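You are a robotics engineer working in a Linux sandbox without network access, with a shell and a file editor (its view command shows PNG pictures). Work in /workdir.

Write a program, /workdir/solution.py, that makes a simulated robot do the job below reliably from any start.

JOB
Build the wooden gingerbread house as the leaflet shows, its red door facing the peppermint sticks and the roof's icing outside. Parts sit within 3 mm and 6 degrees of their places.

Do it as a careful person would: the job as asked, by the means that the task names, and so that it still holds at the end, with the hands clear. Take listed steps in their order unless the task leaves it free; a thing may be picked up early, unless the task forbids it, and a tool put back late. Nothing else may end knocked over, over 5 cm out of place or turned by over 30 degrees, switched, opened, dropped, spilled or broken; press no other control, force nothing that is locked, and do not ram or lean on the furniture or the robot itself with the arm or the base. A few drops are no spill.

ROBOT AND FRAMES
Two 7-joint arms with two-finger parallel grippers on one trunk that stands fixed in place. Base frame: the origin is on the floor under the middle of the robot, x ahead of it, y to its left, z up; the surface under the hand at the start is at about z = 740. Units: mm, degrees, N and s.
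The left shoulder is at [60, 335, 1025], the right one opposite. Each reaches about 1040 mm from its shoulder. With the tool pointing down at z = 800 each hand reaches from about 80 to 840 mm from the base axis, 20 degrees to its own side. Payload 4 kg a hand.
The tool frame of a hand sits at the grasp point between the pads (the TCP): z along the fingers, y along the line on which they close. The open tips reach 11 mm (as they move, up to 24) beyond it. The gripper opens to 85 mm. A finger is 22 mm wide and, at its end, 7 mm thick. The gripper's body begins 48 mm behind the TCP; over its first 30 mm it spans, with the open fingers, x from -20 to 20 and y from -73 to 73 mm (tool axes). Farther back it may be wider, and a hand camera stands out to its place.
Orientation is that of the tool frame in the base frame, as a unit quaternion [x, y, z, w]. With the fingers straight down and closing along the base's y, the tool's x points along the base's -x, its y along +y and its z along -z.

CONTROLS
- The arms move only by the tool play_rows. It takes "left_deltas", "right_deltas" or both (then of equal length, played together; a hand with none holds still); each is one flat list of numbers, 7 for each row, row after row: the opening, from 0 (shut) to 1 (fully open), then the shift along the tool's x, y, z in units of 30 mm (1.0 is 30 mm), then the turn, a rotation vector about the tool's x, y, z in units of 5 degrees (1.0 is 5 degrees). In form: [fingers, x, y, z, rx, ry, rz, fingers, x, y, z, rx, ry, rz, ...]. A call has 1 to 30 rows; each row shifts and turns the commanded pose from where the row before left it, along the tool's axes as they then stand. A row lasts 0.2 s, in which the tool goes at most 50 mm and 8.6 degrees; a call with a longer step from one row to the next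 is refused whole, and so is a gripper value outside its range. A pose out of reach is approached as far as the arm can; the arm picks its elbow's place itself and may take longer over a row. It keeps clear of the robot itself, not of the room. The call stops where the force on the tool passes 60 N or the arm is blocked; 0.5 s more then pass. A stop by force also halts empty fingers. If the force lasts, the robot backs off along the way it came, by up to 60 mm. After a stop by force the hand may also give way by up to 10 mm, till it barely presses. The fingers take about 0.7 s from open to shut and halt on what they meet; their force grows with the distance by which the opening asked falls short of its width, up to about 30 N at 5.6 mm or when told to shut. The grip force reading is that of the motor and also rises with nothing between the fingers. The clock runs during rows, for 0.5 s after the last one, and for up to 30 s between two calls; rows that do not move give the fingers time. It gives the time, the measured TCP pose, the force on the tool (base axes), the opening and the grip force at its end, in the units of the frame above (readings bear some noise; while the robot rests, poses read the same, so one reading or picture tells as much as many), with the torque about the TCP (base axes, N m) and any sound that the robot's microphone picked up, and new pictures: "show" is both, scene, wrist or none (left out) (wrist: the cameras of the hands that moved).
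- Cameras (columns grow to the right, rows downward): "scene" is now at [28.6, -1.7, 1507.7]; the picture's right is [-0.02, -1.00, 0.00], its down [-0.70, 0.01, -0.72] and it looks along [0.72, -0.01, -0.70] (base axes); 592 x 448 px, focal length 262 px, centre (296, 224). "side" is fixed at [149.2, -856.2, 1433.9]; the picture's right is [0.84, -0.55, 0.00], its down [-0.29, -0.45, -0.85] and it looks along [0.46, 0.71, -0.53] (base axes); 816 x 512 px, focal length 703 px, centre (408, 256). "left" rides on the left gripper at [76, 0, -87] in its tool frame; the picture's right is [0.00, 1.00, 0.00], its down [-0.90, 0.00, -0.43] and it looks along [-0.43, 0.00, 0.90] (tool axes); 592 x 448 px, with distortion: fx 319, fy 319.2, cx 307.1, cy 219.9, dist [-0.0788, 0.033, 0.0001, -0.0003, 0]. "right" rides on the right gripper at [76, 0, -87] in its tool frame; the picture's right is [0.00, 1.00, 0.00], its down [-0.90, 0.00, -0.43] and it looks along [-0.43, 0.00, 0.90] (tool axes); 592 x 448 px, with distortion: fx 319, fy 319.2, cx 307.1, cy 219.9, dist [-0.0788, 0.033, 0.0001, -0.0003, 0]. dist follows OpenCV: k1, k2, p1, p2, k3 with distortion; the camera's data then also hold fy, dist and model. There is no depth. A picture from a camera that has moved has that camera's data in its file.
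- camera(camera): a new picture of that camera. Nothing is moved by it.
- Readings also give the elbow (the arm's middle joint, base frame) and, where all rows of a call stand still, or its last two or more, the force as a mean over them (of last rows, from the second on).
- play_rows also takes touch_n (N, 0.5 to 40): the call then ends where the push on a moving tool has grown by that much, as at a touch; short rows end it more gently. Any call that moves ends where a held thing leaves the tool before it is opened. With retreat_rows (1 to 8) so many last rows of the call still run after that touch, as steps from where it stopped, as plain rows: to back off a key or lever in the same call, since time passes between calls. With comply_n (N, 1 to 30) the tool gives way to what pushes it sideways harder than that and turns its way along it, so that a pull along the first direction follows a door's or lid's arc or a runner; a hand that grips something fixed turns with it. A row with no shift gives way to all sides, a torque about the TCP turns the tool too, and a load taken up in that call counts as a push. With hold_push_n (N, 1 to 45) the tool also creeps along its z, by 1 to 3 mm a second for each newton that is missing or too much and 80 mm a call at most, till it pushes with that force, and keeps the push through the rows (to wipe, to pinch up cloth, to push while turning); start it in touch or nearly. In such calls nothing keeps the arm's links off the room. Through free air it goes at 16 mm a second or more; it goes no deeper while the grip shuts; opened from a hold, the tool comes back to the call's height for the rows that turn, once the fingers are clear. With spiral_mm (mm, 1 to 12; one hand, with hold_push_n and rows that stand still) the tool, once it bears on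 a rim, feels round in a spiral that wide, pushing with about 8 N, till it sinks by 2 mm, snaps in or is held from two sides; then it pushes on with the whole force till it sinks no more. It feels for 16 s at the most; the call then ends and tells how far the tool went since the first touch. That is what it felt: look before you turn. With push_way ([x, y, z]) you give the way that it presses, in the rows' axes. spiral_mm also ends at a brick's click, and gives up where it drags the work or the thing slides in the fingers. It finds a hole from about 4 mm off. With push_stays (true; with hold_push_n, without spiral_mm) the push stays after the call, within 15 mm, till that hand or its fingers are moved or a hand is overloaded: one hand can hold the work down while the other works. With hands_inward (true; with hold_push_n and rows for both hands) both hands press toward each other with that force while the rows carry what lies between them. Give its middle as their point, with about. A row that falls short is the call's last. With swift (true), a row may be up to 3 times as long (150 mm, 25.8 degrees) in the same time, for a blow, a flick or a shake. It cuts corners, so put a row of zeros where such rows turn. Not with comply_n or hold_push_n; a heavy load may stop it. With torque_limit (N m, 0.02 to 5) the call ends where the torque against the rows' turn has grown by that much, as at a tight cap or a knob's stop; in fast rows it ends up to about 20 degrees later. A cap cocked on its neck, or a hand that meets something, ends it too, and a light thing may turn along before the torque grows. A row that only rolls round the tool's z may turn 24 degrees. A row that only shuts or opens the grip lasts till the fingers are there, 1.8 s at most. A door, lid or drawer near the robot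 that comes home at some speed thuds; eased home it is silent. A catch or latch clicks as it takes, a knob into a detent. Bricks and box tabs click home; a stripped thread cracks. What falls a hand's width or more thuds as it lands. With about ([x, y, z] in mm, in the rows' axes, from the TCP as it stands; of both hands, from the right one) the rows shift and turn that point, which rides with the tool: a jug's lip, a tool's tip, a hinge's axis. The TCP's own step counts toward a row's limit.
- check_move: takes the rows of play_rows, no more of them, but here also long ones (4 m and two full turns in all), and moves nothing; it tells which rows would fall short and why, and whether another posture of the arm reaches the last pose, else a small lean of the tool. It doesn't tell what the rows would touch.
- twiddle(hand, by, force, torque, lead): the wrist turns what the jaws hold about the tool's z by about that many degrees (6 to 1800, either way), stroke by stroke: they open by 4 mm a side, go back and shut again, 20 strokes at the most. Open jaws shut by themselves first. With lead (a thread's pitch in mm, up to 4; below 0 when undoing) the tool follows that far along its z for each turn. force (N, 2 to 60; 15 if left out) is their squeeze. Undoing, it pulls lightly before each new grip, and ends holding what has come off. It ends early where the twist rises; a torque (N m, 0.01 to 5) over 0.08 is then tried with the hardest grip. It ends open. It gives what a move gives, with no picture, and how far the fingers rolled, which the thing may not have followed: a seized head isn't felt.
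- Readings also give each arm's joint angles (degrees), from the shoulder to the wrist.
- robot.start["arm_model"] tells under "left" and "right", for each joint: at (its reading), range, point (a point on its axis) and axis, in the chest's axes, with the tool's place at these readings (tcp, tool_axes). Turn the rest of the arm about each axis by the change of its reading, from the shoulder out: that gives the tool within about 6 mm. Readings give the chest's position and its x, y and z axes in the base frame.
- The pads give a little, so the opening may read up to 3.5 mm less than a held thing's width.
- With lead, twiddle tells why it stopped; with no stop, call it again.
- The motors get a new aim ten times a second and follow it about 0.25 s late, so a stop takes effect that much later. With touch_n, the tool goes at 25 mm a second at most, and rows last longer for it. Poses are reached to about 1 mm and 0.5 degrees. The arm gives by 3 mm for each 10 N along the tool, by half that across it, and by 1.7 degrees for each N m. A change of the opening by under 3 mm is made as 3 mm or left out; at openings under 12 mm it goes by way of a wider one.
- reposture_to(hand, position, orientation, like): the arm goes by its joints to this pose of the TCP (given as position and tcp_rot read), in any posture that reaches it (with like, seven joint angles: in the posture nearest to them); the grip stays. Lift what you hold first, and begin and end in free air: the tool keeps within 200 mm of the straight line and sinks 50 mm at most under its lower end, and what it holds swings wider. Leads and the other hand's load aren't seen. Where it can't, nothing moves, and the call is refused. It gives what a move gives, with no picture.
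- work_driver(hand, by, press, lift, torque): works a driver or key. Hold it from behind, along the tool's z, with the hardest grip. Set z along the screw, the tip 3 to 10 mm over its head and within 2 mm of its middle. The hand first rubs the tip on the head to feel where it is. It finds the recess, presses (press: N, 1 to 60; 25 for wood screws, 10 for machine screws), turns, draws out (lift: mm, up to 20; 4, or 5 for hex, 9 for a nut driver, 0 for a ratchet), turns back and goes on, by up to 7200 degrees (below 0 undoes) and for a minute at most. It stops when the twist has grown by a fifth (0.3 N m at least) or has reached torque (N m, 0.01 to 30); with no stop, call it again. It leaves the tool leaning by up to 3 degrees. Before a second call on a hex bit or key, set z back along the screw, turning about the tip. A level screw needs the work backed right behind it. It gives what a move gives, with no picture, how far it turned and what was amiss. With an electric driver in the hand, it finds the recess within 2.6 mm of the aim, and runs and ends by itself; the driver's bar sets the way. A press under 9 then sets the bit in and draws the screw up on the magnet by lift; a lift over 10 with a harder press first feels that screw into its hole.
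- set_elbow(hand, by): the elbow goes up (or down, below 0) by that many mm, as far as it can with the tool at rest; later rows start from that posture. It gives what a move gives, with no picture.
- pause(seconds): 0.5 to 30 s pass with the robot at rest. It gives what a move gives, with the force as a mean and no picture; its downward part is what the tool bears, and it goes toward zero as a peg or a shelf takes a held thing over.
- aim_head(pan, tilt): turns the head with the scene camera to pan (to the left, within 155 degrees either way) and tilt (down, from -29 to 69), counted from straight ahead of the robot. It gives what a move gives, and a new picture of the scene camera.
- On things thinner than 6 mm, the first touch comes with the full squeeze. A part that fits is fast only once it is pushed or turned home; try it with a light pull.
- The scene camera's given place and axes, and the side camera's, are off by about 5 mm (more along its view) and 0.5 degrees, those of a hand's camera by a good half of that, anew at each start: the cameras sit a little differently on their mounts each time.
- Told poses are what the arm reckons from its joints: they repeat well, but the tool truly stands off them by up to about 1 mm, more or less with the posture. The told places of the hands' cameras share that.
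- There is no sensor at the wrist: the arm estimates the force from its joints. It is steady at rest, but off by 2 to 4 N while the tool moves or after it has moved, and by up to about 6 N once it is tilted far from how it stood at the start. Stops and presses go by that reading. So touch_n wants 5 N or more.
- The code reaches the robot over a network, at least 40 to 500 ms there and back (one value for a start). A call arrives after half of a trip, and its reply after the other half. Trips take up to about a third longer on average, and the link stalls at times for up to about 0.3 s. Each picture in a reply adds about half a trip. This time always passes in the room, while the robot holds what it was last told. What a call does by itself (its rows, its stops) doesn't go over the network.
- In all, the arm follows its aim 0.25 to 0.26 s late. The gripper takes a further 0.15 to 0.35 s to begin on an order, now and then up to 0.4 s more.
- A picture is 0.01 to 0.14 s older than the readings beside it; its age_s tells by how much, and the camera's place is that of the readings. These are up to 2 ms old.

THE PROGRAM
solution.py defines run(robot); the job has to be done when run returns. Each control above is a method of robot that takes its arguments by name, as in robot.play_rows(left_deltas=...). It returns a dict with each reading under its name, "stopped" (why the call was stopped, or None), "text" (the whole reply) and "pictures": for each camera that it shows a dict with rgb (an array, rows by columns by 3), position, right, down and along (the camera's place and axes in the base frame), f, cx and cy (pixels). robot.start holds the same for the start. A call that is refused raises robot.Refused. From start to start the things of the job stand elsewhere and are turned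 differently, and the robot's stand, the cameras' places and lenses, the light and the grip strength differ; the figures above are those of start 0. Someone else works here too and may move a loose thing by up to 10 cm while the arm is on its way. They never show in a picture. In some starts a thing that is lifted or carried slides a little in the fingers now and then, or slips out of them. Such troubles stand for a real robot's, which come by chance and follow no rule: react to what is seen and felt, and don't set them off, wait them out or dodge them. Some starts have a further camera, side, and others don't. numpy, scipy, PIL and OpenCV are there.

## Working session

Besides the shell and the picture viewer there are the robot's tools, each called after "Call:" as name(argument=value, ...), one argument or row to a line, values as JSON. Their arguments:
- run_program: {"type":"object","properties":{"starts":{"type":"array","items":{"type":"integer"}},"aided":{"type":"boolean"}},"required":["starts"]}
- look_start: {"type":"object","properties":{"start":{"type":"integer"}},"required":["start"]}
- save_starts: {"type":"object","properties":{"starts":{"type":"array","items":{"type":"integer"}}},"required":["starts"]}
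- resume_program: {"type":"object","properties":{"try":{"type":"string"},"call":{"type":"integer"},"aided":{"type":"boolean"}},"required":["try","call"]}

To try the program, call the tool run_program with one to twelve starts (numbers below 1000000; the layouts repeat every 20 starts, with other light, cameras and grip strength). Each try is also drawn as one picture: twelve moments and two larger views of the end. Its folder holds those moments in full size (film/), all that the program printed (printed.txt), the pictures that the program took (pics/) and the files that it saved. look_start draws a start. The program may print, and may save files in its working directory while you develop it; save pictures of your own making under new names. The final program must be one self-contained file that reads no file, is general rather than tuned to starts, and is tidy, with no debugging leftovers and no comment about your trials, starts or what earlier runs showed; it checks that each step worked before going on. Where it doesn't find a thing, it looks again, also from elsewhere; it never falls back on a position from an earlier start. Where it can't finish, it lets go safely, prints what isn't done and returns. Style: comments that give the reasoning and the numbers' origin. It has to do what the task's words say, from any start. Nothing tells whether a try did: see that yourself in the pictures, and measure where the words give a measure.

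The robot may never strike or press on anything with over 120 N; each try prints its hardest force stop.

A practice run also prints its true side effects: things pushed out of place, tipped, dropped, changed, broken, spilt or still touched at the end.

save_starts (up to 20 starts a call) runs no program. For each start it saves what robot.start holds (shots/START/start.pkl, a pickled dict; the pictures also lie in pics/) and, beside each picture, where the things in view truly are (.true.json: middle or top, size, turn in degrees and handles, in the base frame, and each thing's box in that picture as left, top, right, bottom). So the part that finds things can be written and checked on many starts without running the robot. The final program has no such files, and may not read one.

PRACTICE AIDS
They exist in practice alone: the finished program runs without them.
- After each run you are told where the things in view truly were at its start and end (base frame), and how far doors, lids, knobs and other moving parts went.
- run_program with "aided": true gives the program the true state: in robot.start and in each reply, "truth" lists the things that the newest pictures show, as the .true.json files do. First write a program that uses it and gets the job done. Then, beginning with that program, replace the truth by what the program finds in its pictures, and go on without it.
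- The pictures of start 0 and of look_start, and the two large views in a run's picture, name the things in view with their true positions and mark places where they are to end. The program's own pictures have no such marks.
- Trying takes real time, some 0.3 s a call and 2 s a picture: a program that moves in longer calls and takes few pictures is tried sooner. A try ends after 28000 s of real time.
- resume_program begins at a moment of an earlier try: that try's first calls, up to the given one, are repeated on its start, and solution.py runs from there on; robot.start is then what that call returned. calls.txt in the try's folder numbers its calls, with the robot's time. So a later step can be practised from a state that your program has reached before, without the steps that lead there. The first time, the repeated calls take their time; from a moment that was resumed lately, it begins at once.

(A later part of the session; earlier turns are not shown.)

```bash
cd /workdir; cat src/c_*.py
```

```text
# ---------------------------------------------------------------- seeing

class View:
    """A picture with its camera. The camera's told pose is corrected by `world` and by `mount`."""

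    def __init__(self, picture, mount=np.eye(4), white=(200, 200, 200), world=np.eye(4)):
        self.hands = []     # as they stood when it was taken
        axes = np.array([picture[k] for k in ('right', 'down', 'along')], float).T
        self.told = world @ pose(picture['position'], Rotation.from_matrix(axes).as_matrix())
        self.pose = self.told @ mount
        self.focal = vec(picture['f'], picture.get('fy', picture['f']))
        self.centre = vec(picture['cx'], picture['cy']) - PIXEL_CENTRE
        self.dist = np.array(picture.get('dist', np.zeros(5)), float)
        self.raw = np.asarray(picture['rgb'], np.float32)
        self.rgb = cv2.GaussianBlur(self.raw, (0, 0), 0.6) * (200 / np.array(white, np.float32))
        self.size = np.array(self.rgb.shape[1::-1])

    def distort(self, x, y):
        k1, k2, p1, p2, k3 = self.dist
        r2 = np.minimum(x * x + y * y, 4)
        gain = 1 + r2 * (k1 + r2 * (k2 + r2 * k3))
        return x * gain + 2 * p1 * x * y + p2 * (r2 + 2 * x * x), y * gain + p1 * (r2 + 2 * y * y) + 2 * p2 * x * y

    def project(self, points):
        local = apply(inverse(self.pose), points)
        depth = np.maximum(local[..., 2], 1e-3)
        return np.stack(self.distort(local[..., 0] / depth, local[..., 1] / depth), -1) * self.focal + self.centre

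    def rays(self, pixels):
        aim = (pixels - self.centre) / self.focal
        flat = aim.copy()
        for _ in range(6):
            flat += aim - np.stack(self.distort(flat[..., 0], flat[..., 1]), -1)
        return unit(np.concatenate([flat, np.ones_like(flat[..., :1])], -1)) @ self.pose[:3, :3].T

    def shows(self, pixels, margin=2):
        return ((pixels > margin) & (pixels < self.size - 1 - margin)).all(-1)

    def sample(self, pixels, image=None):
        """The picture's values at these pixels (at most 30000 by 30000 of them)."""
        image = self.rgb if image is None else image
        grid = np.clip(pixels, -10, 5000).astype(np.float32).reshape(len(pixels), -1, 2)
        values = cv2.remap(image, grid, None, cv2.INTER_LINEAR, borderMode=cv2.BORDER_REPLICATE)
        return values.reshape(pixels.shape[:-1] + image.shape[2:])


PIXEL_CENTRE = 0.5


def cast(view, pixels, bodies):
    """What these pixels ought to show: distance, index of the body (or -1), paint and colour."""
    rays = view.rays(pixels)
    distance = np.full(len(rays), 1e5)
    owner = np.full(len(rays), -1)
    paint = np.full(len(rays), PAINT['room'])
    upward = np.ones(len(rays))
    for index, body in enumerate(bodies):
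        T, shape = body.pose, body.shape
        eye = apply(inverse(T), view.pose[:3, 3])
        to_middle = body.middle - view.pose[:3, 3]
        beyond = to_middle @ to_middle - shape.radius ** 2
        near = np.flatnonzero(rays @ to_middle > np.sqrt(beyond)) if beyond > 0 else np.arange(len(rays))
        if not len(near):
            continue
        local = rays[near] @ T[:3, :3]
        for solid in shape.solids:
            height = solid.planes[:, :3] @ eye + solid.planes[:, 3]
            facing = height > 0
            if not facing.any():
                continue
            closing = -solid.planes[:, :3] @ local.T
            entries = height[facing, None] / np.maximum(closing[facing], 1e-9)
            enter = entries.max(0)
            leave = (height[~facing, None] / np.minimum(closing[~facing], -1e-9)).min(0)
            hit = np.flatnonzero((enter < leave) & (enter < distance[near]))
            rows = near[hit]
            distance[rows], owner[rows], paint[rows] = enter[hit], index, solid.paint
            upward[rows] = (solid.planes[facing, :3] @ T[2, :3])[entries[:, hit].argmax(0)]
        if shape.prints:
            hit = np.flatnonzero(owner[near] == index)
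            paints = paint[near[hit]]
            for figure in shape.prints:
                figure.paint_over(eye + local[hit] * distance[near[hit], None], paints)
            paint[near[hit]] = paints
    # The light comes from above: upright faces show about 0.6 of a top face's brightness.
    return distance, owner, paint, COLOURS[paint] * (0.62 + 0.38 * np.maximum(upward, -0.5))[:, None]


def tint_first(contrast):
    """Plays down brightness, which shadows change, against tint, which they don't."""
    return contrast - 0.6 * contrast.mean(-1, keepdims=True)


class Edges:
    """The edges of some bodies that a view ought to show, and the like edges near them in its picture."""

    CANDIDATES = 3

    def __init__(self, view, bodies, scene, reach):
        self.view, scene = view, scene + view.hands
        points = np.vstack([apply(b.pose, b.shape.edges[0]) for b in bodies])
        ways = np.vstack([b.shape.edges[1] @ b.pose[:3, :3].T for b in bodies])
        pixels = view.project(points)
        tangent = view.project(points + ways) - pixels
        distance = np.linalg.norm(points - view.pose[:3, 3], axis=1)
        # Edges that point at the camera tell nothing; of the others, one point in 3 px is enough.
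        speed = np.linalg.norm(tangent, axis=1)
        spacing = np.concatenate([np.full(len(b.shape.edges[0]), b.shape.spacing) for b in bodies])
        keep = view.shows(pixels, 4) & (speed * distance > 0.25 * view.focal[0])
        keep &= (np.arange(len(points)) * 0.618034) % 1 < speed * spacing / 3
        keep[keep] = cast(view, pixels[keep], scene)[0] > distance[keep] - 0.3
        points, pixels, normal = points[keep], pixels[keep], unit(tangent[keep])[:, ::-1] * (-1, 1)
        # Only clean steps count, with one colour for 1.7 px on either side.
        beside = pixels[:, None] + vec(-1.7, -0.4, 0.4, 1.7)[:, None] * normal[:, None]
        _, owner, paint, colour = cast(view, beside.reshape(-1, 2), scene)
        colour = colour.reshape(-1, 4, 3)
        contrast = tint_first((colour[:, 2] - colour[:, 1]) / (colour[:, 2] + colour[:, 1]))
        wider = tint_first((colour[:, 3] - colour[:, 0]) / (colour[:, 3] + colour[:, 0]))
        strength = np.linalg.norm(contrast, axis=1)
        keep = (strength > 0.1) & (np.linalg.norm(wider - contrast, axis=1) < 0.5 * strength)
        keep &= (paint.reshape(-1, 4) != PAINT['hand']).all(1)      # the hands are modelled too roughly
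        self.points, self.pixels, self.normal = points[keep], pixels[keep], normal[keep]
        self.count = keep.sum()
        self.found = self.merit = np.zeros((0, self.CANDIDATES))
        if self.count:
            self.search(contrast[keep], reach)

    def search(self, contrast, reach):
        """Looks across each edge, `reach` px either way, for steps of the expected colour."""
        across = np.arange(-reach - 2, reach + 2.1, 0.5)
        line = self.pixels[:, None] + across[:, None] * self.normal[:, None]
        tangent = self.normal[:, None, ::-1] * (1, -1)
        profile = sum(self.view.sample(line + k * tangent) for k in (-1.2, 0, 1.2)) / 3
        before, after = profile[:, :-6], profile[:, 6:]
        strength = np.linalg.norm(contrast, axis=1, keepdims=True)
        seen = tint_first((after - before) / (after + before + 16))
        agreeing = (seen * contrast[:, None]).sum(2) / strength
        merit = np.clip(agreeing / np.minimum(0.5 * strength, 0.15), 0, 1) * (agreeing / (np.linalg.norm(seen, axis=2) + 0.01)) ** 2
        level = (after + before).mean(1) + 16
        slope = ((profile[:, 5:-1] - profile[:, 1:-5]) * (tint_first(contrast) / level)[:, None]).sum(2)
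        left, middle, right = slope[:, :-2], slope[:, 1:-1], slope[:, 2:]
        merit = np.where((middle > left) & (middle >= right) & (merit[:, 1:-1] > 0.25), merit[:, 1:-1], 0)
        place = across[4:-4] + 0.25 * (left - right) / np.minimum(left + right - 2 * middle, -1e-9)
        best = np.argsort(-merit * (1 - 0.3 * abs(across[4:-4]) / reach), axis=1)[:, :self.CANDIDATES]
        self.found, self.merit = np.take_along_axis(place, best, 1), np.take_along_axis(merit, best, 1)

    def rates(self, frame):
        """How many px each edge moves across itself per mm and degree of a step in `frame`."""
        moved = (apply(frame @ step_pose(step) @ inverse(frame), self.points) for step in np.eye(6) * 0.02)
        return np.stack([((self.view.project(p) - self.pixels) * self.normal).sum(1) / 0.02 for p in moved], 1)


class Fit:
    """Moves a body, with what rides on it, till its edges lie on those in the pictures.

    `doubt` is how far off it may be (mm and degrees, along and about the axes of `frame`).
    Afterwards `match` is the share of its edges that were found within a pixel, `count` their
    number, `step` the move and `information` the inverse covariance that the pictures alone give.
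    """

    NOISE = 1.0     # px; about three times the scatter, as neighbours on an edge err alike

    def __init__(self, body, views, scene, doubt, frame=None, riders=(), reaches=(6, 3)):
        start = body.pose
        frame = start if frame is None else frame
        prior = np.diag(1 / np.array(doubt, float) ** 2)
        self.step, self.match, self.count, self.information = np.zeros(6), 0.0, 0, np.zeros((6, 6))
        for reach in reaches:
            self.edges = [Edges(view, [body, *riders], scene, reach) for view in views]
            self.count = sum(e.count for e in self.edges)
            if self.count < 8:
                self.match = 0.0
                break
            rates = np.vstack([e.rates(frame @ step_pose(self.step)) for e in self.edges])
            found = np.vstack([e.found for e in self.edges])
            merit = np.vstack([e.merit for e in self.edges])
            self.step = self.step + self.solve(rates, found, merit, prior, reach)
            body.put(frame @ step_pose(self.step) @ inverse(frame) @ start, body.parent)

    def solve(self, rates, found, merit, prior, reach):
        """Weighted least squares, in which each edge's pull narrows on its nearest candidate."""
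        change = np.zeros(6)
        for width in np.r_[np.geomspace(0.7 * reach, 0.6, 10), 0.6, 0.6]:
            miss = found - (rates @ change)[:, None]
            like = merit * np.exp(-0.5 * (miss / width) ** 2)
            share = like / (like.sum(1, keepdims=True) + 0.15)
            weight = 1 / max(self.NOISE, width) ** 2
            self.information = weight * (rates.T * share.sum(1)) @ rates
            change = np.linalg.solve(self.information + prior, weight * rates.T @ (share * found).sum(1) - prior @ self.step)
        self.match = ((merit > 0) & (abs(miss) < 1)).any(1).mean()
        return change


def sweep(view, body, riders, span, turns, step):
    """Slides and turns a flat holder to where the picture is most like it; gives the likeness (-1 to 1).

    The pattern is the holder with its parts and a 25 mm rim of the board, as this view would show them.
    """
    T, shape = body.pose, body.shape
    rim = [np.linspace(low - 25, high + 25, 24) for low, high in zip(shape.low[:2], shape.high[:2])]
    pixels = view.project(apply(T, [(x, y, 0) for x in rim[0] for y in rim[1]]))
    ground = Body('ground', Shape([box('board', (-400, 400), (-400, 400), (-30, shape.low[2]))]), T)
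    distance, owner, _, colour = cast(view, pixels, [ground, body, *riders])
    points = apply(inverse(T), view.pose[:3, 3] + view.rays(pixels) * distance[:, None])[owner >= 0]
    pattern = tint_first(np.log(colour[owner >= 0]))
    blur = 0.4 * step * view.focal[0] / np.linalg.norm(T[:3, 3] - view.pose[:3, 3])
    image = tint_first(np.log(cv2.GaussianBlur(view.rgb, (0, 0), blur) + 10))
    grid = np.stack(np.meshgrid(*(np.arange(0, n, 4.0) for n in view.size)), -1)
    free = (cast(view, grid.reshape(-1, 2), view.hands)[1] < 0).reshape(grid.shape[:2]).astype(np.float32)
    offsets = np.arange(-span, span + 0.1, step)
    offsets = np.array([(x, y, 0) for x in offsets for y in offsets])
    best = -1.0
    for yaw in turns:
        at = view.project(apply(T @ turn(z=yaw), points) + offsets[:, None])
        weight = (view.shows(at) * view.sample(at / 4, free))[..., None]
        total = weight.sum(1, keepdims=True) + 1
        seen = view.sample(at, image)
        seen, expected = (c - (c * weight).sum(1, keepdims=True) / total for c in (seen, pattern))
        likeness = (weight * seen * expected).sum((1, 2)) / np.sqrt(
            (weight * seen ** 2).sum((1, 2)) * (weight * expected ** 2).sum((1, 2)) + 1e-6)
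        likeness *= np.minimum(1, total[:, 0, 0] / (0.45 * len(points)))
        if likeness.max() > best:
            best = likeness.max()
            body.put(pose(offsets[likeness.argmax()]) @ T @ turn(z=yaw), None)
    return best


class Evidence:
    """How much likelier each pixel of a view is under each of a part's paints than under the known scene."""

    def __init__(self, view, part, scene):
        self.view = view
        grid = np.stack(np.meshgrid(*(np.arange(0, n, 2.0) for n in view.size)), -1)
        expected = cast(view, grid.reshape(-1, 2), scene + view.hands)
        depth, _, paint, colour = (column.reshape(grid.shape[:2] + column.shape[1:]) for column in expected)
        mute = np.isin(paint, (PAINT['hand'], PAINT['room']))
        self.depth = np.where(cv2.dilate(mute.astype(np.uint8), np.ones((5, 5))), 0, depth)
        rgb = view.rgb[::2, ::2]
        # The known scene gets the benefit of a few pixels' doubt, and any pixel may be some unknown thing.
        known = np.max([self.likelihood(rgb, np.roll(colour, (a, b), (0, 1)), 0.05) for a in (-1, 0, 1) for b in (-1, 0, 1)], 0)
        known = np.maximum(known, -3)
        # A stick's white sides take on the tint of what is near; it is then known by its stripes.
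        least = -2.5
        if part.kind == 'stick':
            unexpected = self.stripiness(rgb) - cv2.dilate(self.stripiness(colour), np.ones((3, 3)))
            least = np.clip(unexpected / 0.012 - 2.5, least, 2)
        self.gains = np.zeros((len(PAINTS), *known.shape), np.float32)
        for number in np.unique(part.shape.skin[2]):
            gain = np.maximum(self.likelihood(rgb, 0.9 * COLOURS[number], 0.08) - known, least)
            self.gains[number] = cv2.GaussianBlur(gain, (0, 0), 0.6)

    @staticmethod
    def stripiness(rgb):
        redness = np.log((rgb[..., 0] + 30) / (rgb[..., 1] + 30))
        return cv2.GaussianBlur(abs(redness - cv2.GaussianBlur(redness, (0, 0), 1.5)), (0, 0), 1)

    @staticmethod
    def likelihood(rgb, colour, spread):
        """As a logarithm. Tint keeps within `spread` but for the grain; shadows change brightness by some 50 %."""
        size = np.linalg.norm(rgb, axis=-1) + 1
        tint = np.linalg.norm(unit(rgb) - unit(colour), axis=-1) / (spread + 2 / size)
        light = np.log(size / np.linalg.norm(colour, axis=-1) / 0.75) / 0.55
        return -0.5 * (tint ** 2 + light ** 2)

    def gain(self, points, paints, normals=None):
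        """The gain at these points, 0 where they would be hidden; with normals, weighted by the pixels they cover."""
        pixels = self.view.project(points)
        column, row = np.moveaxis(np.clip(pixels / 2 + 0.5, 0, self.view.size // 2 - 1).astype(int), -1, 0)
        way = self.view.pose[:3, 3] - points
        distance = np.sqrt(np.einsum('...i,...i', way, way))
        gain = (self.view.shows(pixels) & (distance < self.depth[row, column] + 3)) * self.gains[paints, row, column]
        if normals is None:
            return gain
        return gain * np.maximum(np.einsum('...i,...i', way, normals), 0) / distance * (300 / np.maximum(distance, 100)) ** 2


class Search:
    """Looks in some views for a part that may lie anyhow: poses climb at random toward covering the most evidence."""

    def __init__(self, part, views, scene):
        self.shape, self.random = part.shape, np.random.default_rng(len(views))
        self.evidence = [Evidence(view, part, scene) for view in views]

    def scores(self, middles, turns, count):
        points, normals, paints = (column[:count] for column in self.shape.skin)
        matrices = turns.as_matrix().transpose(0, 2, 1)
        points, normals = (points - self.shape.middle) @ matrices + middles[:, None], normals @ matrices
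        return np.mean([evidence.gain(points, paints, normals).mean(1) for evidence in self.evidence], 0)

    def climb(self, middles, turns, keep, count, stride, swing):
        """Climbs from the best `keep` poses, judged by `count` points; gives them back with their scores."""
        best = self.scores(middles, turns, count)
        order = np.argsort(-best)[:keep]
        middles, turns, best = middles[order], turns[order], best[order]
        for _ in range(24):
            scale = self.random.uniform(0.2, 1, (len(best), 1))
            moved = middles + scale * self.random.normal(0, stride * self.shape.radius, middles.shape)
            swung = Rotation.from_rotvec(scale * self.random.normal(0, swing, middles.shape), degrees=True) * turns
            tried = self.scores(moved, swung, count)
            better = tried > best
            middles[better], turns[better], best[better] = moved[better], swung[better], tried[better]
        return middles, turns, best

    def poses(self, cells):
        """Likely poses of the part, somewhere among these points, the best first."""
        paints = np.unique(self.shape.skin[2])
        votes = sum(np.max([evidence.gain(cells, paint) for paint in paints], 0) for evidence in self.evidence)
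        votes = np.maximum(votes, 0.01) ** 4
        middles = cells[self.random.choice(len(cells), 2000, p=votes / votes.sum())]
        turns = Rotation.random(len(middles), random_state=self.random)
        for keep, count, stride, swing in ((700, 60, 0.2, 30), (300, 120, 0.15, 20), (80, 250, 0.08, 10), (20, 500, 0.04, 5)):
            middles, turns, best = self.climb(middles, turns, keep, count, stride, swing)
        # The parts look much alike when turned over or round, so the best pose is tried in all those ways, and upright.
        first = best.argmax()
        over = Rotation.from_euler('zx', list(itertools.product(range(0, 360, 90), range(0, 360, 30))), degrees=True)
        upright = Rotation.from_euler('z', range(0, 360, 30), degrees=True)
        turns = Rotation.concatenate([turns[first] * over, upright, turns])
        middles = np.vstack([np.tile(middles[first], (len(over) + len(upright), 1)), middles])
        for count, stride, swing in ((250, 0.1, 3), (500, 0.04, 2)):
            middles, turns, best = self.climb(middles, turns, len(middles), count, stride, swing)
        return [pose(middles[k], turns[k].as_matrix()) @ pose(-self.shape.middle)
                for k in np.argsort(-best) if best[k] >= best.max() - 0.45 * abs(best.max())]


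def best_fit(part, views, scene, trials):
    """Fits the part from each trial pose that is unlike those before, and leaves it where most edges are explained."""
    fits, tried = [], []
    for T in trials:
        turns = (0, 180) if part.kind == 'stick' else part.turns
        if len(tried) < 25 and not any(mm < 12 and degrees < 15 for U in tried for yaw in turns
                                       for mm, degrees in [apart(T @ turn(z=yaw), U)]):
            tried.append(T)
            part.put(T, part.parent)
            fit = Fit(part, views, scene, (3, 3, 3, 5, 5, 5), T @ pose(part.shape.middle), reaches=(10, 6, 3))
            fits.append((fit.count * (fit.match - 0.45), fit, part.pose))
    _, fit, T = max(fits, key=lambda entry: entry[0])
    part.put(T, part.parent)
    return fit


def locate(part, views, scene, cells, guesses=()):
    """Puts the part where the views show it, among these points or at a guessed pose, and gives the fit."""
    others = [body for body in scene if body is not part]
    best_fit(part, views, others + [part], [*guesses, *Search(part, views, others).poses(cells)])
    middle = pose(part.shape.middle * (0, 1, 1))
    flips = (turn(), turn(x=180), turn(y=180), turn(z=180))
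    return best_fit(part, views, others + [part], [part.pose @ middle @ flip @ inverse(middle) for flip in flips])
```

```bash
cd /workdir; cat src/d_*.py src/e_*.py
```

```text
# ---------------------------------------------------------------- the kit

BASE_Z = 774.0      # first guess of the base's top: table 740, pastry board 14, base 20
HOUSE_X = 30.0      # the middle of the house, on the base


class Part(Body):
    """A part of the house. It starts at `seat` on its block; `place` is its pose on the base."""

    def __init__(self, name, kind, shape, block, seat, place):
        super().__init__(name, shape, seat, block)
        self.kind, self.block, self.seat, self.place = kind, block, seat, place
        self.is_round = kind in ('stick', 'gumdrop')
        # The turns about its own upright after which it looks the same.
        self.turns = range(0, 360, 15) if self.is_round else (0,) if kind == 'roof' or 'door' in name else (0, 180)
        self.state = 'waiting'      # then held and placed; after a fall, lost and then loose
        self.is_pinpointed = False  # while loose: seen closely, and not touched since
        self.troubles = 0

    def off(self, home):
        """How far its middle is from where it would be at this pose, and how far it is turned: mm and degrees."""
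        mm = np.linalg.norm(self.middle - apply(home, self.shape.middle))
        if self.is_round:
            upright = self.pose[:3, 2] @ home[:3, 2]
            return mm, np.degrees(np.arccos(min(1, abs(upright) if self.kind == 'stick' else upright)))
        return mm, min(apart(self.pose, home @ turn(z=yaw))[1] for yaw in self.turns)


def roof_place(side, slope=SLOPE):
    """A roof panel with its foot in the hooks of one side (1 is the left), at this slope."""
    return (shift(HOUSE_X, side * HOOK[0], HOOK[1]) @ turn(z=-90 * side) @ turn(y=90 - SLOPE)
            @ shift(z=PLATE * np.sin(np.radians(slope - SLOPE))) @ turn(y=SLOPE - slope) @ shift(-PLATE / 2, 0, TAB))


class Kit:
    """The base, the two slotted blocks and the parts, in the order of the leaflet's steps.

    The base's x axis points from the sticks' holes to the house, so the door looks along -x.
    `where` is the base's pose; the blocks' poses are first guesses, which the pictures then correct.
    """

    def __init__(self, where):
        self.base = Body('snow base', snow_base(), where)
        self.board = Body('board', Shape([box('board', (-160, 160), (-380, 380), (-14, 0))]), where @ shift(10, 0, -20))
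        self.table = Body('table', Shape([box('table', (-210, 600), (-1500, 630), (-40, 0))]), shift(z=-14), self.board)
        # The leaflets lean back somewhere behind the board, and a wall runs along the table's left end.
        leaflets = Solid('room', *([(220, y, 0), (280, y, 260), (500, y, 260), (500, y, 0)] for y in (-900, 150)))
        self.backdrop = Body('backdrop', Shape([leaflets, box('room', (-900, 600), (630, 700), (-40, 1200))]), np.eye(4), self.board)
        left = Body('left block', slotted_block(
            [slot(x, 0, 6.8, width) for x, width in ((105, 60.8), (55, 60.8), (5, 44.8), (-45, 44.8))]
            + [slot(-100, y, 6.8, 16.8) for y in (-40, 40)]), where @ shift(10, 250, -2))
        right = Body('right block', slotted_block(
            [slot(105, 0, 6.8, 125.8), slot(55, 0, 6.8, 125.8), slot(-5, 0, 16.8, 14.8)]
            + [circle(-45, y, 6.4) for y in (-55, 55)] + [circle(-100, y, 4.4) for y in (-55, 0, 55)]), where @ shift(10, -250, -2))
        self.blocks = dict(left=left, right=right)
        self.holders = [self.base, left, right]
        self.parts = [
            Part('window gable', 'gable', gable(False), left, shift(105), shift(75)),
            Part('door gable', 'gable', gable(True), left, shift(55), shift(-15)),
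            Part('right wall', 'wall', wall(), left, shift(5), shift(HOUSE_X, -50) @ turn(z=-90)),
            Part('left wall', 'wall', wall(), left, shift(-45), shift(HOUSE_X, 50) @ turn(z=-90)),
            Part('right roof panel', 'roof', roof(), right, shift(55), roof_place(-1)),
            Part('left roof panel', 'roof', roof(), right, shift(105), roof_place(1)),
            Part('chimney', 'chimney', chimney(), right, shift(-5), shift(HOUSE_X, 0, 108.5)),
            Part('left stick', 'stick', stick(), right, shift(-45, 55), shift(-47, 32)),
            Part('right stick', 'stick', stick(), right, shift(-45, -55), shift(-47, -32)),
            Part('left tree', 'tree', tree(), left, shift(-100, -40), shift(-22, 98)),
            Part('right tree', 'tree', tree(), left, shift(-100, 40), shift(-22, -98)),
            Part('red gumdrop', 'gumdrop', gumdrop('red'), right, shift(-100, -55), shift(-76, 80)),
            Part('yellow gumdrop', 'gumdrop', gumdrop('yellow'), right, shift(-100, 55), shift(-80, 0)),
            Part('green gumdrop', 'gumdrop', gumdrop('green'), right, shift(-100, 0), shift(-76, -80))]

    def on(self, holder):
        return [part for part in self.parts if part.parent is holder]

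    @property
    def bodies(self):
        return [self.table, self.backdrop, self.board, *self.holders, *(part for part in self.parts if part.state != 'lost')]




# ---------------------------------------------------------------- grasps

class Grasp(typing.NamedTuple):
    """The tool's pose in a part's frame, the opening to come with, and the width between the pads."""
    pose: np.ndarray
    opening: float
    width: float
    for_placing: bool = False


def placing_grasps(part, side):
    """How the hand of this side holds a part to place it: from above, in each of its like turns."""
    height, aside, tilt, opening, width = dict(
        gable=(98, 0, 0, 32, 6), wall=(58, 0, 0, 26, 6), tree=(58, 0, 0, 26, 6),
        roof=(66, 22, 0, 26, 6),            # beside the notch
        chimney=(50, 0, 0, 50, 30),
        stick=(50, 7, -14, 30, 12),         # for these the hand leans back from the roof's overhang
        gumdrop=(30.5, 4, -12, 36, 21))[part.kind]
    return [Grasp(shift(z=height) @ turn(z=yaw + 90 * side) @ FINGERS_DOWN @ turn(y=tilt) @ shift(aside), opening, width, True)
            for yaw in part.turns]


def pinches(part):
    """Where a part has two parallel faces: a pose midway between them, with y across them, and their distance."""
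    across = dict(x=turn(z=90), y=turn(), z=turn(x=90))
    listed = dict(
        gable=[(0, 0, -6, 'y', 60)],
        wall=[(0, 0, -6, 'y', 44), (0, 0, 27, 'z', 78), (0, 30, 33, 'z', 66), (0, -30, 33, 'z', 66), (0, 0, 22, 'y', 81.8)],
        tree=[(0, 0, -6, 'y', 16), (0, 0, 0, 'y', 23.6)],
        roof=[(5.5, y, 27.5, 'z', 8) for y in (-25, 0, 25)] + [(0, y, 29.5, 'z', 83) for y in (-45, -24, 24, 45)] + [(0, 0, 24, 'z', 72)],
        chimney=[(0, 0, -4, 'x', 16), (0, 0, -4, 'y', 14), (0, 0, 30, 'x', 29.6), (0, 0, 24, 'y', 32), (0, 0, 19.75, 'z', 63.5)],
        stick=[(0, 0, z, 'y', 12) for z in (-4, 8, 24, 40)] + [(0, 0, 17.75, 'z', 59.5)],
        gumdrop=[(0, 0, -6, 'y', 8), (0, 0, 7, 'y', 21.5), (0, 0, 4.5, 'z', 32)])[part.kind]
    if part.kind in ('gable', 'wall', 'tree', 'roof'):
        listed += [(0, y, z, 'x', PLATE) for y in range(-54, 55, 18) for z in range(-4, 110, 18)
                   if (part.shape.heights(np.insert(circle(y, z, 4, 4), 0, 0, 1)) < 0).all()]
    spins = [0]
    if part.is_round:       # level across it as it lies, a little off that, and square to it
        spins = np.degrees(np.arctan2(part.pose[2, 1], part.pose[2, 0])) + vec(0, 20, -20, 90)
    return [(turn(z=spin) @ shift(x, y, z) @ across[axis], width) for x, y, z, axis, width in listed
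            for spin in (spins if axis == 'y' else spins[:1])]


def shallow_grasps(part):
    """Tool poses all round each pinch, with the fingertips only just at it, and the pinch's width."""
    return [(middle @ turn(y=angle) @ shift(aside, 0, -finger_tip(width)), width) for middle, width in pinches(part)
            for angle in range(0, 360, 15) for aside in ((0,) if width == PLATE else (0, -6.5, 6.5, -9, 9))]


def hold(part, tool, width):
    """How many square mm of the part both pads would bear on; 0 if the fingers would meet it elsewhere first."""
    pad = np.mgrid[-10:11:2, 0:1, -36.5:0:1.5].reshape(3, -1).T + (0, 0, finger_tip(width))
    area = 3 * np.all([part.shape.heights(apply(tool, pad + (0, side * (width / 2 - 0.8), 0))) < 0 for side in (1, -1)], 0).sum()
    free = area and clearance(gripper(round(width + 4)), tool @ shift(z=finger_tip(width) - finger_tip(width + 4)),
                              [Body(part.name, part.shape, np.eye(4))], 2) > 1.1
    return area * free


def way_out(part, grasp):
    """The first move with a part that was loose: back the way the hand came, or out of a hole that it stands in."""
    way = part.pose[:3, 2] if grasp.for_placing else -(part.pose @ grasp.pose)[:3, 2]
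    return way * (22 if way[2] > 0.95 else 50)


def room_between(first, second):
    """The gap between two hands, while the second comes to take a part from the first and the first then leaves."""
    holder = [Body('hand', gripper(round(first.opening)), first.pose)]
    return min(clearance(gripper(round(opening)), second.pose @ shift(z=-back), holder, 12)
               for opening, back in ((second.width, 0), (second.opening, 0), (second.opening, 20)))


def takeovers(part, grasp, side):
    """The placing grasps with which the hand of this side can take the part from this grasp, the roomiest first."""
    options = placing_grasps(part, side)[::2 if part.is_round else 1]
    return ranked([(room, option) for option in options if (room := room_between(grasp, option)) > 3])


def stopgaps(part, grasp, side):
    """Grasps with which the other hand can hold the part meanwhile, so that the hand of this side can take it anew."""
    options = [Grasp(tool @ shift(z=8) @ turn(z=roll), min(85, width + 16), width) for tool, width in shallow_grasps(part)
               for roll in (0, 180) if width < 70 and -0.6 < tool[:3, 2] @ grasp.pose[:3, 2] < 0.1 and -0.1 < tool[2, 2] < 0.6]
    options = ranked([(area, option) for option in options if (area := hold(part, option.pose, option.width)) > 30])
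    return list(itertools.islice((option for option in options
                                  if room_between(grasp, option) > 4 and takeovers(part, option, side)), 4))


# ---------------------------------------------------------------- moving

class Trouble(Exception):
    """A step didn't go as planned; the caller looks again and decides what to do."""


class Failure(Exception):
    """The job can't be finished."""


def hand_pose(position, yaw, lean=(0, 0)):
    """Fingers down, turned by `yaw` about the vertical, then leaned by a level rotation vector."""
    return pose(position) @ turn(*lean) @ turn(z=yaw) @ FINGERS_DOWN


class Arm:
    """One arm with its gripper and its camera."""

    # A posture well inside all joint ranges, elbow up and outward (the two arms read alike
    # in mirrored postures). With the elbow straight up the arm may flip over at its shoulder.
    POSTURE = [-15.0, 38.0, -55.0, 95.0, 32.0, 65.0, 55.0]
    # The camera in the tool's frame, as the robot's description gives it.
    CAMERA = shift(76.2, 0, -86.9) @ turn(y=-25.45) @ turn(z=90)

    def __init__(self, robot, name):
        self.robot, self.name = robot, name
        self.side = 1 if name == 'left' else -1
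        self.hand = Body('hand', gripper(85), np.eye(4))
        # Corrections: of the arm's base, of the camera's mount and colours, and of the tool's told position.
        self.world, self.mount, self.white, self.offset = np.eye(4), np.eye(4), vec(200, 200, 200), np.zeros(3)
        self.load = self.grasp = None
        self.is_wound_up = True     # its joints may be far from POSTURE
        self.backdrop = None        # what the elbow has to keep off
        self.model = robot.start['arm_model'][name]
        self.chest = pose(robot.start['chest position'], np.transpose(robot.start['chest axes']))
        self.read(robot.start)
        self.opening = self.width

    @property
    def at(self):
        return self.hand.local

    def read(self, reply):
        self.width = reply[self.name + '_grip_width']
        self.joints = np.array(reply[self.name + '_joint angles'])
        self.hand.local = self.world @ pose(self.offset + reply[self.name + '_position'],
                                            Rotation.from_quat(reply[self.name + '_tcp_rot']).as_matrix())
        self.hand.shape = gripper(int(np.clip(round(self.width), 0, 85)))
        if self.load and self.width < self.grasp.width - 4:      # the pads give by up to 3.5 mm
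            part, self.load = self.load, None
            part.put(part.pose, None)
            part.state = 'lost'
            raise Trouble('the %s slipped out of the fingers' % part.name)
        return reply

    def steps(self, waypoints, step, swing):
        """Poses along straight lines through the waypoints, at most `step` mm and `swing` degrees apart."""
        poses = [self.at]
        for goal in waypoints:
            way, about = goal[:3, 3] - poses[-1][:3, 3], pose_step(inverse(poses[-1]) @ goal)[3:]
            count = int(max(1, np.ceil(np.linalg.norm(way) / step), np.ceil(np.linalg.norm(about) / swing)))
            poses += [pose(share * way) @ poses[-1] @ turn(*share * about) for share in np.arange(1, count + 1) / count]
        return poses[1:]

    def deltas(self, poses):
        """One row to each pose. They count from the measured pose, which makes up for what the tool lags behind."""
        steps = (pose_step(inverse(A) @ B) for A, B in zip([self.at, *poses], poses))
        return {self.name + '_deltas': [float(value) for step in steps
                                        for value in (min(1, self.opening / 85), *step[:3] / 30, *step[3:] / 5)]}

    def can_follow(self, waypoints, then=()):
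        poses = self.steps([*waypoints[::-(len(waypoints) // 12 + 1)][::-1], *then], 400, 80)
        return 'would fall short' not in self.robot.check_move(**self.deltas(poses[:30]))['text']

    def linkage(self, joints):
        """At these joint angles: a point on each joint's axis, the axes, and the tool's pose."""
        T, points, axes = self.chest, [], []
        for point, axis, angle in zip(np.array(self.model['point']), np.array(self.model['axis']), joints - self.model['at']):
            points.append(apply(T, point))
            axes.append(T[:3, :3] @ axis)
            T = T @ pose(point) @ turn(*axis * angle) @ pose(-point)
        return np.array(points), np.array(axes), T @ pose(self.model['tcp'], np.transpose(self.model['tool_axes']))

    def elbow_gaps(self, poses):
        """How far the elbow is from the backdrop, now and at each pose. The arm turns its joints
        as little as it can, so a pseudo-inverse foretells the elbow's place to a few mm."""
        joints = self.joints
        points, axes, tool = self.linkage(joints)
        elbows = [points[3]]
        for goal in poses:
            for _ in range(2):
                miss = pose_step(inverse(tool) @ goal).reshape(2, 3) @ tool[:3, :3].T
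                rates = np.c_[np.radians(np.cross(axes, tool[:3, 3] - points)), axes].T
                joints = joints + np.clip(np.linalg.pinv(rates) @ miss.ravel(), -20, 20)
                points, axes, tool = self.linkage(joints)
            elbows.append(points[3])
        return self.backdrop.shape.heights(apply(inverse(self.backdrop.pose), elbows))

    def safe_stretch(self, poses):
        """As many of the poses as leave the elbow room; where there are none, the elbow is first swung up and in."""
        for _ in range(4):
            gaps = self.elbow_gaps(poses)
            # The elbow is 55 mm in radius; where it is too near already, it may at least go no nearer.
            tight = np.flatnonzero(gaps[1:] < min(90, gaps[0] - 3))
            if not len(tight) or tight[0] > 0:
                return poses[:tight[0]] if len(tight) else poses
            self.read(self.robot.set_elbow(hand=self.name, by=40))
        raise Trouble('the %s elbow would meet the wall' % self.name)

    def move(self, *waypoints, step=40.0, swing=7.5, touch=None):
        """Goes through the waypoints. With `touch` (N) it stops at a touch and then gives True."""
        poses, options = self.steps(waypoints, step, swing), dict(touch_n=touch) if touch else {}
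        while poses:
            stretch = self.safe_stretch(poses[:30])
            stopped = self.read(self.robot.play_rows(**self.deltas(stretch), **options))['stopped']
            self.is_wound_up |= self.joints[1] < 12
            if stopped and "row's line" in stopped:
                return True
            mm, degrees = apart(self.at, stretch[-1])
            if stopped or mm > 15 or degrees > 5:
                raise Trouble(stopped or 'the %s hand fell short of its aim' % self.name)
            # What it lags is made up for in a row of its own, lest the next one grow too long.
            poses = poses[len(stretch):] and [stretch[-1], *poses[len(stretch):]][mm < 4 and degrees < 1:]
        return False

    def grip(self, opening):
        self.opening = opening
        self.move(self.at)

    def reposture(self, goal):
        self.read(self.robot.reposture_to(hand=self.name, position=goal[:3, 3].tolist(), like=self.POSTURE,
                                          orientation=Rotation.from_matrix(goal[:3, :3]).as_quat().tolist()))
        self.is_wound_up = False

    def look(self):
        """A picture, once the arm has stopped creeping. The camera's told pose repeats to 0.1 mm
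        in any posture and the tool's only to 1 mm, so the tool's pose is taken from the camera's."""
        self.read(self.robot.pause(seconds=0.5))
        view = View(self.robot.camera(camera=self.name)['pictures'][self.name], self.mount, self.white, self.world)
        tool = view.told @ inverse(self.CAMERA)
        self.offset = self.offset + tool[:3, 3] - self.at[:3, 3]
        self.hand.local = tool
        return view

    def yaw_and_lean(self, T):
        """The arguments of hand_pose for T. The last joint can't pass its stop, which it meets when the
        hand is turned some 35 degrees inward from yaw 0, so yaw counts on from there."""
        axis = np.cross(-UP, T[:3, 2])
        lean = unit(axis) * np.degrees(np.arctan2(np.linalg.norm(axis), -T[2, 2]))
        level = turn(*-lean) @ T @ FINGERS_DOWN
        yaw = np.degrees(np.arctan2(level[1, 0], level[0, 0]))
        return self.side * ((self.side * yaw + 40) % 360 - 40), lean[:2]

    def between(self, A, B, mm=400, degrees=30):
        """Poses from A to B, at most so far apart, that turn the way which the last joint allows."""
        (yaw_a, lean_a), (yaw_b, lean_b) = self.yaw_and_lean(A), self.yaw_and_lean(B)
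        way = B[:3, 3] - A[:3, 3]
        count = int(max(np.linalg.norm(way) / mm, np.linalg.norm([yaw_b - yaw_a, *(lean_b - lean_a)]) / degrees)) + 1
        return [hand_pose(A[:3, 3] + s * way, yaw_a + s * (yaw_b - yaw_a), lean_a + s * (lean_b - lean_a))
                for s in np.arange(count + 1) / count]


def calibrate(arm, base, sightings):
    """Finds how a hand's camera sits on its mount, and with that where the base is.

    The base stands level and still while the hand turns and leans over it. A sighting is a view,
    the base's pose as fitted to that view alone, and the fit's information.
    """
    start = base.pose
    unseen = np.diag([0.15 ** 2] * 3 + [0.04 ** 2] * 3)     # scatter of the told camera poses

    def misses(x):
        out = [x[:3] / 4, x[3:6] / 0.4, pose_step(start @ step_pose(x[6:]))[3:5] / 0.02]
        for view, seen, information in sightings:
            expected = view.pose @ inverse(view.told @ step_pose(x[:6])) @ start @ step_pose(x[6:])
            root = np.linalg.cholesky(np.linalg.inv(information + np.eye(6) * 1e-3) + unseen)
            out.append(np.linalg.solve(root, pose_step(inverse(seen) @ expected)))
        return np.concatenate(out)

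    x = least_squares(misses, np.zeros(12), loss='soft_l1').x
    arm.mount = step_pose(x[:6])
    base.put(start @ step_pose(x[6:]), None)
    return abs(misses(x)[8:]).max()
```

```bash
cd /workdir; cat src/f_*.py
```

```text
# ---------------------------------------------------------------- the bench

GOOD_MATCH = 0.6    # share of edges found: 0.7 to 0.95 where a body is, under 0.4 where it isn't
ROOM = 22.0         # kept free around what is carried; it may have slid 16 mm down the fingers


def lifted(T, height):
    return shift(z=height) @ T


class Bench:
    """The two arms and the kit: getting about without touching anything, and keeping track of things."""

    def __init__(self, robot):
        self.robot = robot
        self.left, self.right = self.arms = [Arm(robot, name) for name in ('left', 'right')]
        self.kit = Kit(shift(500, 0, BASE_Z))
        self.random = np.random.default_rng(0)

    def other(self, arm):
        return self.right if arm is self.left else self.left

    def arm_for(self, point):
        """The arm on this point's side, once the other is out of its way."""
        arm = self.left if point[1] > self.kit.board.pose[1, 3] else self.right
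        self.park(self.other(arm))
        return arm

    # ------------------------------------------------------------ getting about

    def gap(self, arm, tool, limit, opening, apart_from=()):
        """How near the hand would come to anything but its load, with the tool at this pose."""
        others = [b for b in (*self.kit.bodies, self.other(arm).hand) if b not in (arm.load, *apart_from)]
        return clearance(gripper(round(opening)), tool, others, limit)

    def open_above(self, arm, tool, room, opening):
        """Whether the hand has this much room at this pose, and on its way down to it."""
        return all(self.gap(arm, lifted(tool, height), room, opening) >= room for height in (0, 25, 50, 90, 140))

    def relief(self):
        """A map of the heights that a hand has to stay above, in cells of 4 mm; gives its look-up and its top."""
        corner = self.kit.base.pose[:2, 3] - 800

        def cells(points):
            return tuple(np.clip((points[:, :2] - corner) / 4, 0, 399).astype(int).T)

        heights = np.full((400, 400), self.kit.base.pose[2, 3], np.float32)
        for part in self.kit.parts:
            if part.state not in ('held', 'lost'):
                points = apply(part.pose, np.vstack([part.shape.frame, part.shape.skin[0]]))
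                np.maximum.at(heights, cells(points), points[:, 2])
        heights = cv2.dilate(heights, cv2.getStructuringElement(cv2.MORPH_ELLIPSE, (9, 9)))
        return lambda points: heights[cells(points)] + ROOM, heights.max() + ROOM

    def routes(self, arm, goal):
        """Ways to the goal, the best first: straight up, across, and straight down.

        An empty hand crosses above everything. A part is carried as low as there is room, in a bow
        round what stands in the way, so that it has not far to fall if it slips.
        """
        relief, top = self.relief()
        outline = gripper(round(max(arm.opening, arm.width))).frame
        if arm.load:
            outline = np.vstack([outline, apply(arm.load.local, arm.load.shape.frame)])
        line = arm.between(arm.at, goal, 25, 7.5) if arm.load else arm.between(arm.at, goal)
        across = np.cross(UP, goal[:3, 3] - arm.at[:3, 3])
        rated = []
        for bow in (0, 0.15, -0.15, 0.3, -0.3) if arm.load else (0,):
            poses = [pose(across * bow * np.sin(np.pi * s)) @ T for s, T in zip(np.linspace(0, 1, len(line)), line)]
            needs = vec(*(T[2, 3] + ((relief(p) if arm.load else top) - p[:, 2]).max()
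                          for T in poses for p in [apply(T, outline)]))
            needs = np.max([needs, np.r_[arm.at[2, 3], needs[:-1]], np.r_[needs[1:], goal[2, 3]]], axis=0)
            heights = np.minimum(np.maximum.accumulate(needs), np.maximum.accumulate(needs[::-1])[::-1])
            # It stays over the board, well away from the table's edge and the leaflet.
            astray = max(abs(apply(inverse(self.kit.board.pose), T[:3, 3])[0]) for T in poses) - 125
            rated.append((-heights.mean() - 30 * abs(bow) - 3 * max(astray, 0),
                          [lifted(T, height - T[2, 3]) for T, height in zip(poses, heights)] + [goal]))
        return ranked(rated)

    def try_travel(self, arm, goal, stay_high=False, then=()):
        """Goes to the goal, or to above it, if the arm can get there and on through the poses `then`."""
        other = self.other(arm)
        obstacles = [body for body in (other.hand, other.load, self.kit.backdrop) if body]
        hand = gripper(round(max(arm.opening, arm.width)))
        least = min(12, clearance(hand, arm.at, obstacles, 13) - 1)
        for waypoints in self.routes(arm, goal):
            if (all(clearance(hand, T, obstacles, 12) >= least for T in arm.steps(waypoints, 50, 20))
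                    and arm.can_follow(waypoints, then)):
                # A part that slips from a slow hand doesn't roll far.
                arm.move(*waypoints[:-1] if stay_high else waypoints, step=22 if arm.load else 40)
                return True
        return False

    def travel(self, arm, goal, stay_high=False):
        """Like try_travel, but if need be it starts afresh from the easy posture."""
        if not self.try_travel(arm, goal, stay_high):
            arm.is_wound_up = True
            self.park(arm)
            if not self.try_travel(arm, goal, stay_high):
                raise Trouble('the %s hand cannot get there' % arm.name)

    def park(self, arm):
        """Beside the base, higher than any part, where neither the other arm nor the head's view is hindered.

        Over many moves the joints drift from their easy posture; here they are brought back to it.
        """
        rest = self.kit.board.pose @ hand_pose((20, arm.side * 310, 260), arm.side * 90)
        if apart(arm.at, rest)[0] > 10 and not self.try_travel(arm, rest):
            arm.move(lifted(arm.at, max(0, rest[2, 3] + 40 - arm.at[2, 3])))
            arm.is_wound_up = True
        if arm.is_wound_up:
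            arm.reposture(rest)

    # ------------------------------------------------------------ looking

    def look(self, arm):
        view = arm.look()
        view.hands = [Body('hand', each.hand.shape, each.at) for each in self.arms]
        return view

    def look_from(self, arm, yaw, target, distances, part=None):
        """A view of the target from one side, as close and as low as there is room; None if there is none."""
        arm.opening = 85
        obstacles = [b for b in (*self.kit.bodies, self.other(arm).hand) if b is not part]
        for distance, lean in itertools.product(distances, (20, 0)):
            tool = hand_pose((0, 0, 0), yaw) @ turn(y=-lean)
            tool = pose(target - apply(tool @ Arm.CAMERA, (0, 0, distance))) @ tool
            sight = np.linspace(apply(tool, Arm.CAMERA[:3, 3]), target, 100)[:-8]
            if part and any(b.shape.gap(apply(inverse(b.pose), sight), 1) < 0 for b in obstacles):
                continue
            if self.open_above(arm, tool, 25, 85) and self.try_travel(arm, tool):
                return self.look(arm)
        return None

    def look_round(self, arm, target, distances, part=None, count=3):
        """Views of the target from `count` sides, if there are so many; with a part, from sides that don't hide it."""
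        yaws = [arm.side * yaw for yaw in (0, 90, 180, 270)]
        if arm.side * arm.yaw_and_lean(arm.at)[0] > 135:
            yaws[:3] = yaws[2::-1]
        views = (self.look_from(arm, yaw, target, distances, part) for yaw in yaws)
        views = list(itertools.islice(filter(None, views), count))
        if not views:
            arm.is_wound_up = True
            raise Trouble('the %s hand finds nowhere to look from' % arm.name)
        return views

    # ------------------------------------------------------------ finding the kit

    def find_kit(self, picture):
        """Finds the base in a picture from the head, and a block on each side of it."""
        view, base = View(picture), Body('snow base', self.kit.base.shape, shift(500, 0, BASE_Z))
        sweep(view, base, [], 300, range(-40, 41, 20), 20)
        if sweep(view, base, [], 24, range(-15, 16, 3), 4) < 0.75:
            raise Trouble('the snow base is not to be seen')
        self.kit = Kit(base.pose)
        for arm in self.arms:
            arm.backdrop = self.kit.backdrop

    def calibrate(self, arm, agreed=None):
        """Shows the empty base to the hand's camera from four sides, one of them aslant."""
        base, sightings = self.kit.base, []
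        arm.opening = 50
        for yaw, lean, height in ((90, -30, 80), (180, 0, 100), (90, 0, 100), (0, 0, 100)):
            self.travel(arm, base.pose @ hand_pose((0, 0, height), arm.side * yaw, (arm.side * lean, 0)) @ shift(20))
            view = self.look(arm)
            sweep(view, base, [], 24, range(-4, 5, 2), 4)
            level = base.pose
            fit = Fit(base, [view], self.kit.bodies, (5, 5, 5, 0.5, 0.5, 2), reaches=(12, 6, 3))
            if fit.match < GOOD_MATCH:
                base.put(level, None)
                raise Trouble('the snow base is not where it was seen')
            sightings.append((view, base.pose, fit.information))
            snow = np.median(view.sample(view.project(apply(base.pose, np.insert(circle(0, 0, 65), 2, 0, 1))), view.raw), 0)
            base.put(pose(base.pose[:3, 3], level[:3, :3]), None)
        if calibrate(arm, base, sightings) > 6:
            raise Trouble('the snow base was moved while the %s camera was looking at it' % arm.name)
        arm.white = 200 * snow / snow.mean()
        # The two arms' told poses differ by a few mm; the second is made to agree with the first.
        if agreed is not None and apart(agreed, base.pose)[0] < 6:
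            arm.world = agreed @ inverse(base.pose)
            base.put(agreed, None)

    def follow(self, holder, view):
        """Corrects the pose of the base or a block, which stay level, from a hand's view; gives how far it was off."""
        before, parts = holder.pose, self.kit.on(holder)
        for span, riders in ((0, parts), (0, []), (24, parts), (120, parts), (120, [])):
            if span > 24:
                sweep(view, holder, parts, span, range(-30, 31, 10), 12)
            if span:
                sweep(view, holder, parts, 24, range(-8, 9, 2), 4)
            fit = Fit(holder, [view], self.kit.bodies, (4, 4, 2, 0.01, 0.01, 2), riders=riders, reaches=(12, 6, 3))
            if fit.match > GOOD_MATCH and fit.count > 60:
                return apart(before, holder.pose)[0]
            holder.put(before, None)
        raise Trouble('the %s is not where it was' % holder.name)

    def go_over(self, arm, holder, goal):
        """Travels to above goal() and looks, till the holder has stayed where it was expected."""
        for _ in range(4):
            self.travel(arm, goal(), stay_high=True)
            view = self.look(arm)
            try:
                if self.follow(holder, view) < 10:
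                    return view
            except Trouble:     # from higher up, all the ground over which it can have moved is in view
                arm.move(lifted(arm.at, max(0, holder.pose[2, 3] + 320 - arm.at[2, 3])))
                self.follow(holder, self.look(arm))
        raise Trouble('the %s keeps moving' % holder.name)

    # ------------------------------------------------------------ finding parts

    def pinpoint(self, part, views):
        """Corrects the pose of a part that is roughly known; gives whether the views show it."""
        before = part.pose
        fit = best_fit(part, views, self.kit.bodies, [before])
        if fit.match < 0.7 or part.state == 'loose':
            cells = apply(before, part.shape.middle) + np.mgrid[-40:41:4, -40:41:4, -40:41:4].reshape(3, -1).T
            fit = locate(part, views, self.kit.bodies, cells, [part.pose])
        if fit.match > 0.5 and fit.count > 30:
            return True
        part.put(before, part.parent)
        return False

    def close_views(self, arm, part):
        return self.look_round(arm, part.middle, (180, 230, 290, 350), part)

    def look_closely(self, part, views):
        """Pinpoints a part that is loose, or may be."""
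        part.put(part.pose, None)
        part.state = 'loose'
        part.is_pinpointed = self.pinpoint(part, views)
        if not part.is_pinpointed:
            part.state = 'lost'
        return part.is_pinpointed

    def find(self, part):
        """Searches for a part: round where it was last, then over the whole board and the table about it."""
        board = self.kit.board.pose
        last = np.r_[part.middle[:2], board[2, 3]]
        spots = [apply(board, (x, y, 0)) for x in (-40, 140) for y in (-480, -240, 0, 240, 480)]
        for spot in [last, *sorted(spots, key=lambda spot: np.linalg.norm(spot - last))]:
            arm = self.arm_for(spot)
            try:
                views = self.look_round(arm, spot, (340, 400))
            except Trouble:
                continue
            # The fall may have shifted the holder on which it landed.
            with contextlib.suppress(Trouble):
                self.follow(min(self.kit.holders, key=lambda holder: np.linalg.norm(holder.middle - spot)), views[0])
            cells = spot + np.mgrid[-200:201:5, -200:201:5, -12:150:5].reshape(3, -1).T
            for _ in range(3):
                fit = locate(part, views, self.kit.bodies, cells)
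                seen = part.middle
                resting = -13 < clearance(part.shape, part.pose, self.kit.bodies, 12) < 12
                if fit.match > 0.4 and fit.count > 30 and resting and self.look_closely(part, self.close_views(self.arm_for(seen), part)):
                    return
                cells = cells[np.linalg.norm(cells - seen, axis=1) > part.shape.radius]
        raise Failure('the %s is nowhere on the table' % part.name)

    def seems_home(self, part, views):
        """Whether these views show a waiting or placed part in its hole, or too little of it to tell otherwise."""
        home = part.pose
        fit = Fit(part, views, self.kit.bodies, (1.5, 1.5, 1.5, 2, 2, 2), home @ pose(part.shape.middle))
        mm, degrees = part.off(home)
        part.put(home, part.parent)
        return fit.match > 0.55 and mm < 2.2 and degrees < 4 or fit.count < 15

    def verify(self, arm, part, views):
        """Makes sure that a part is in its hole, by a close look if these views leave a doubt; else it is loose or lost."""
        if self.seems_home(part, views) or self.seems_home(part, views := self.close_views(arm, part)):
            return True
        holder, local, state, home = part.parent, part.local, part.state, part.pose
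        seen = self.look_closely(part, views)
        mm, degrees = part.off(home)
        if seen and (mm < 2.6 and degrees < 5.2 or state == 'waiting' and mm < 7 and degrees < 8):
            part.parent, part.local, part.state = holder, local, state
        return part.state == state
```

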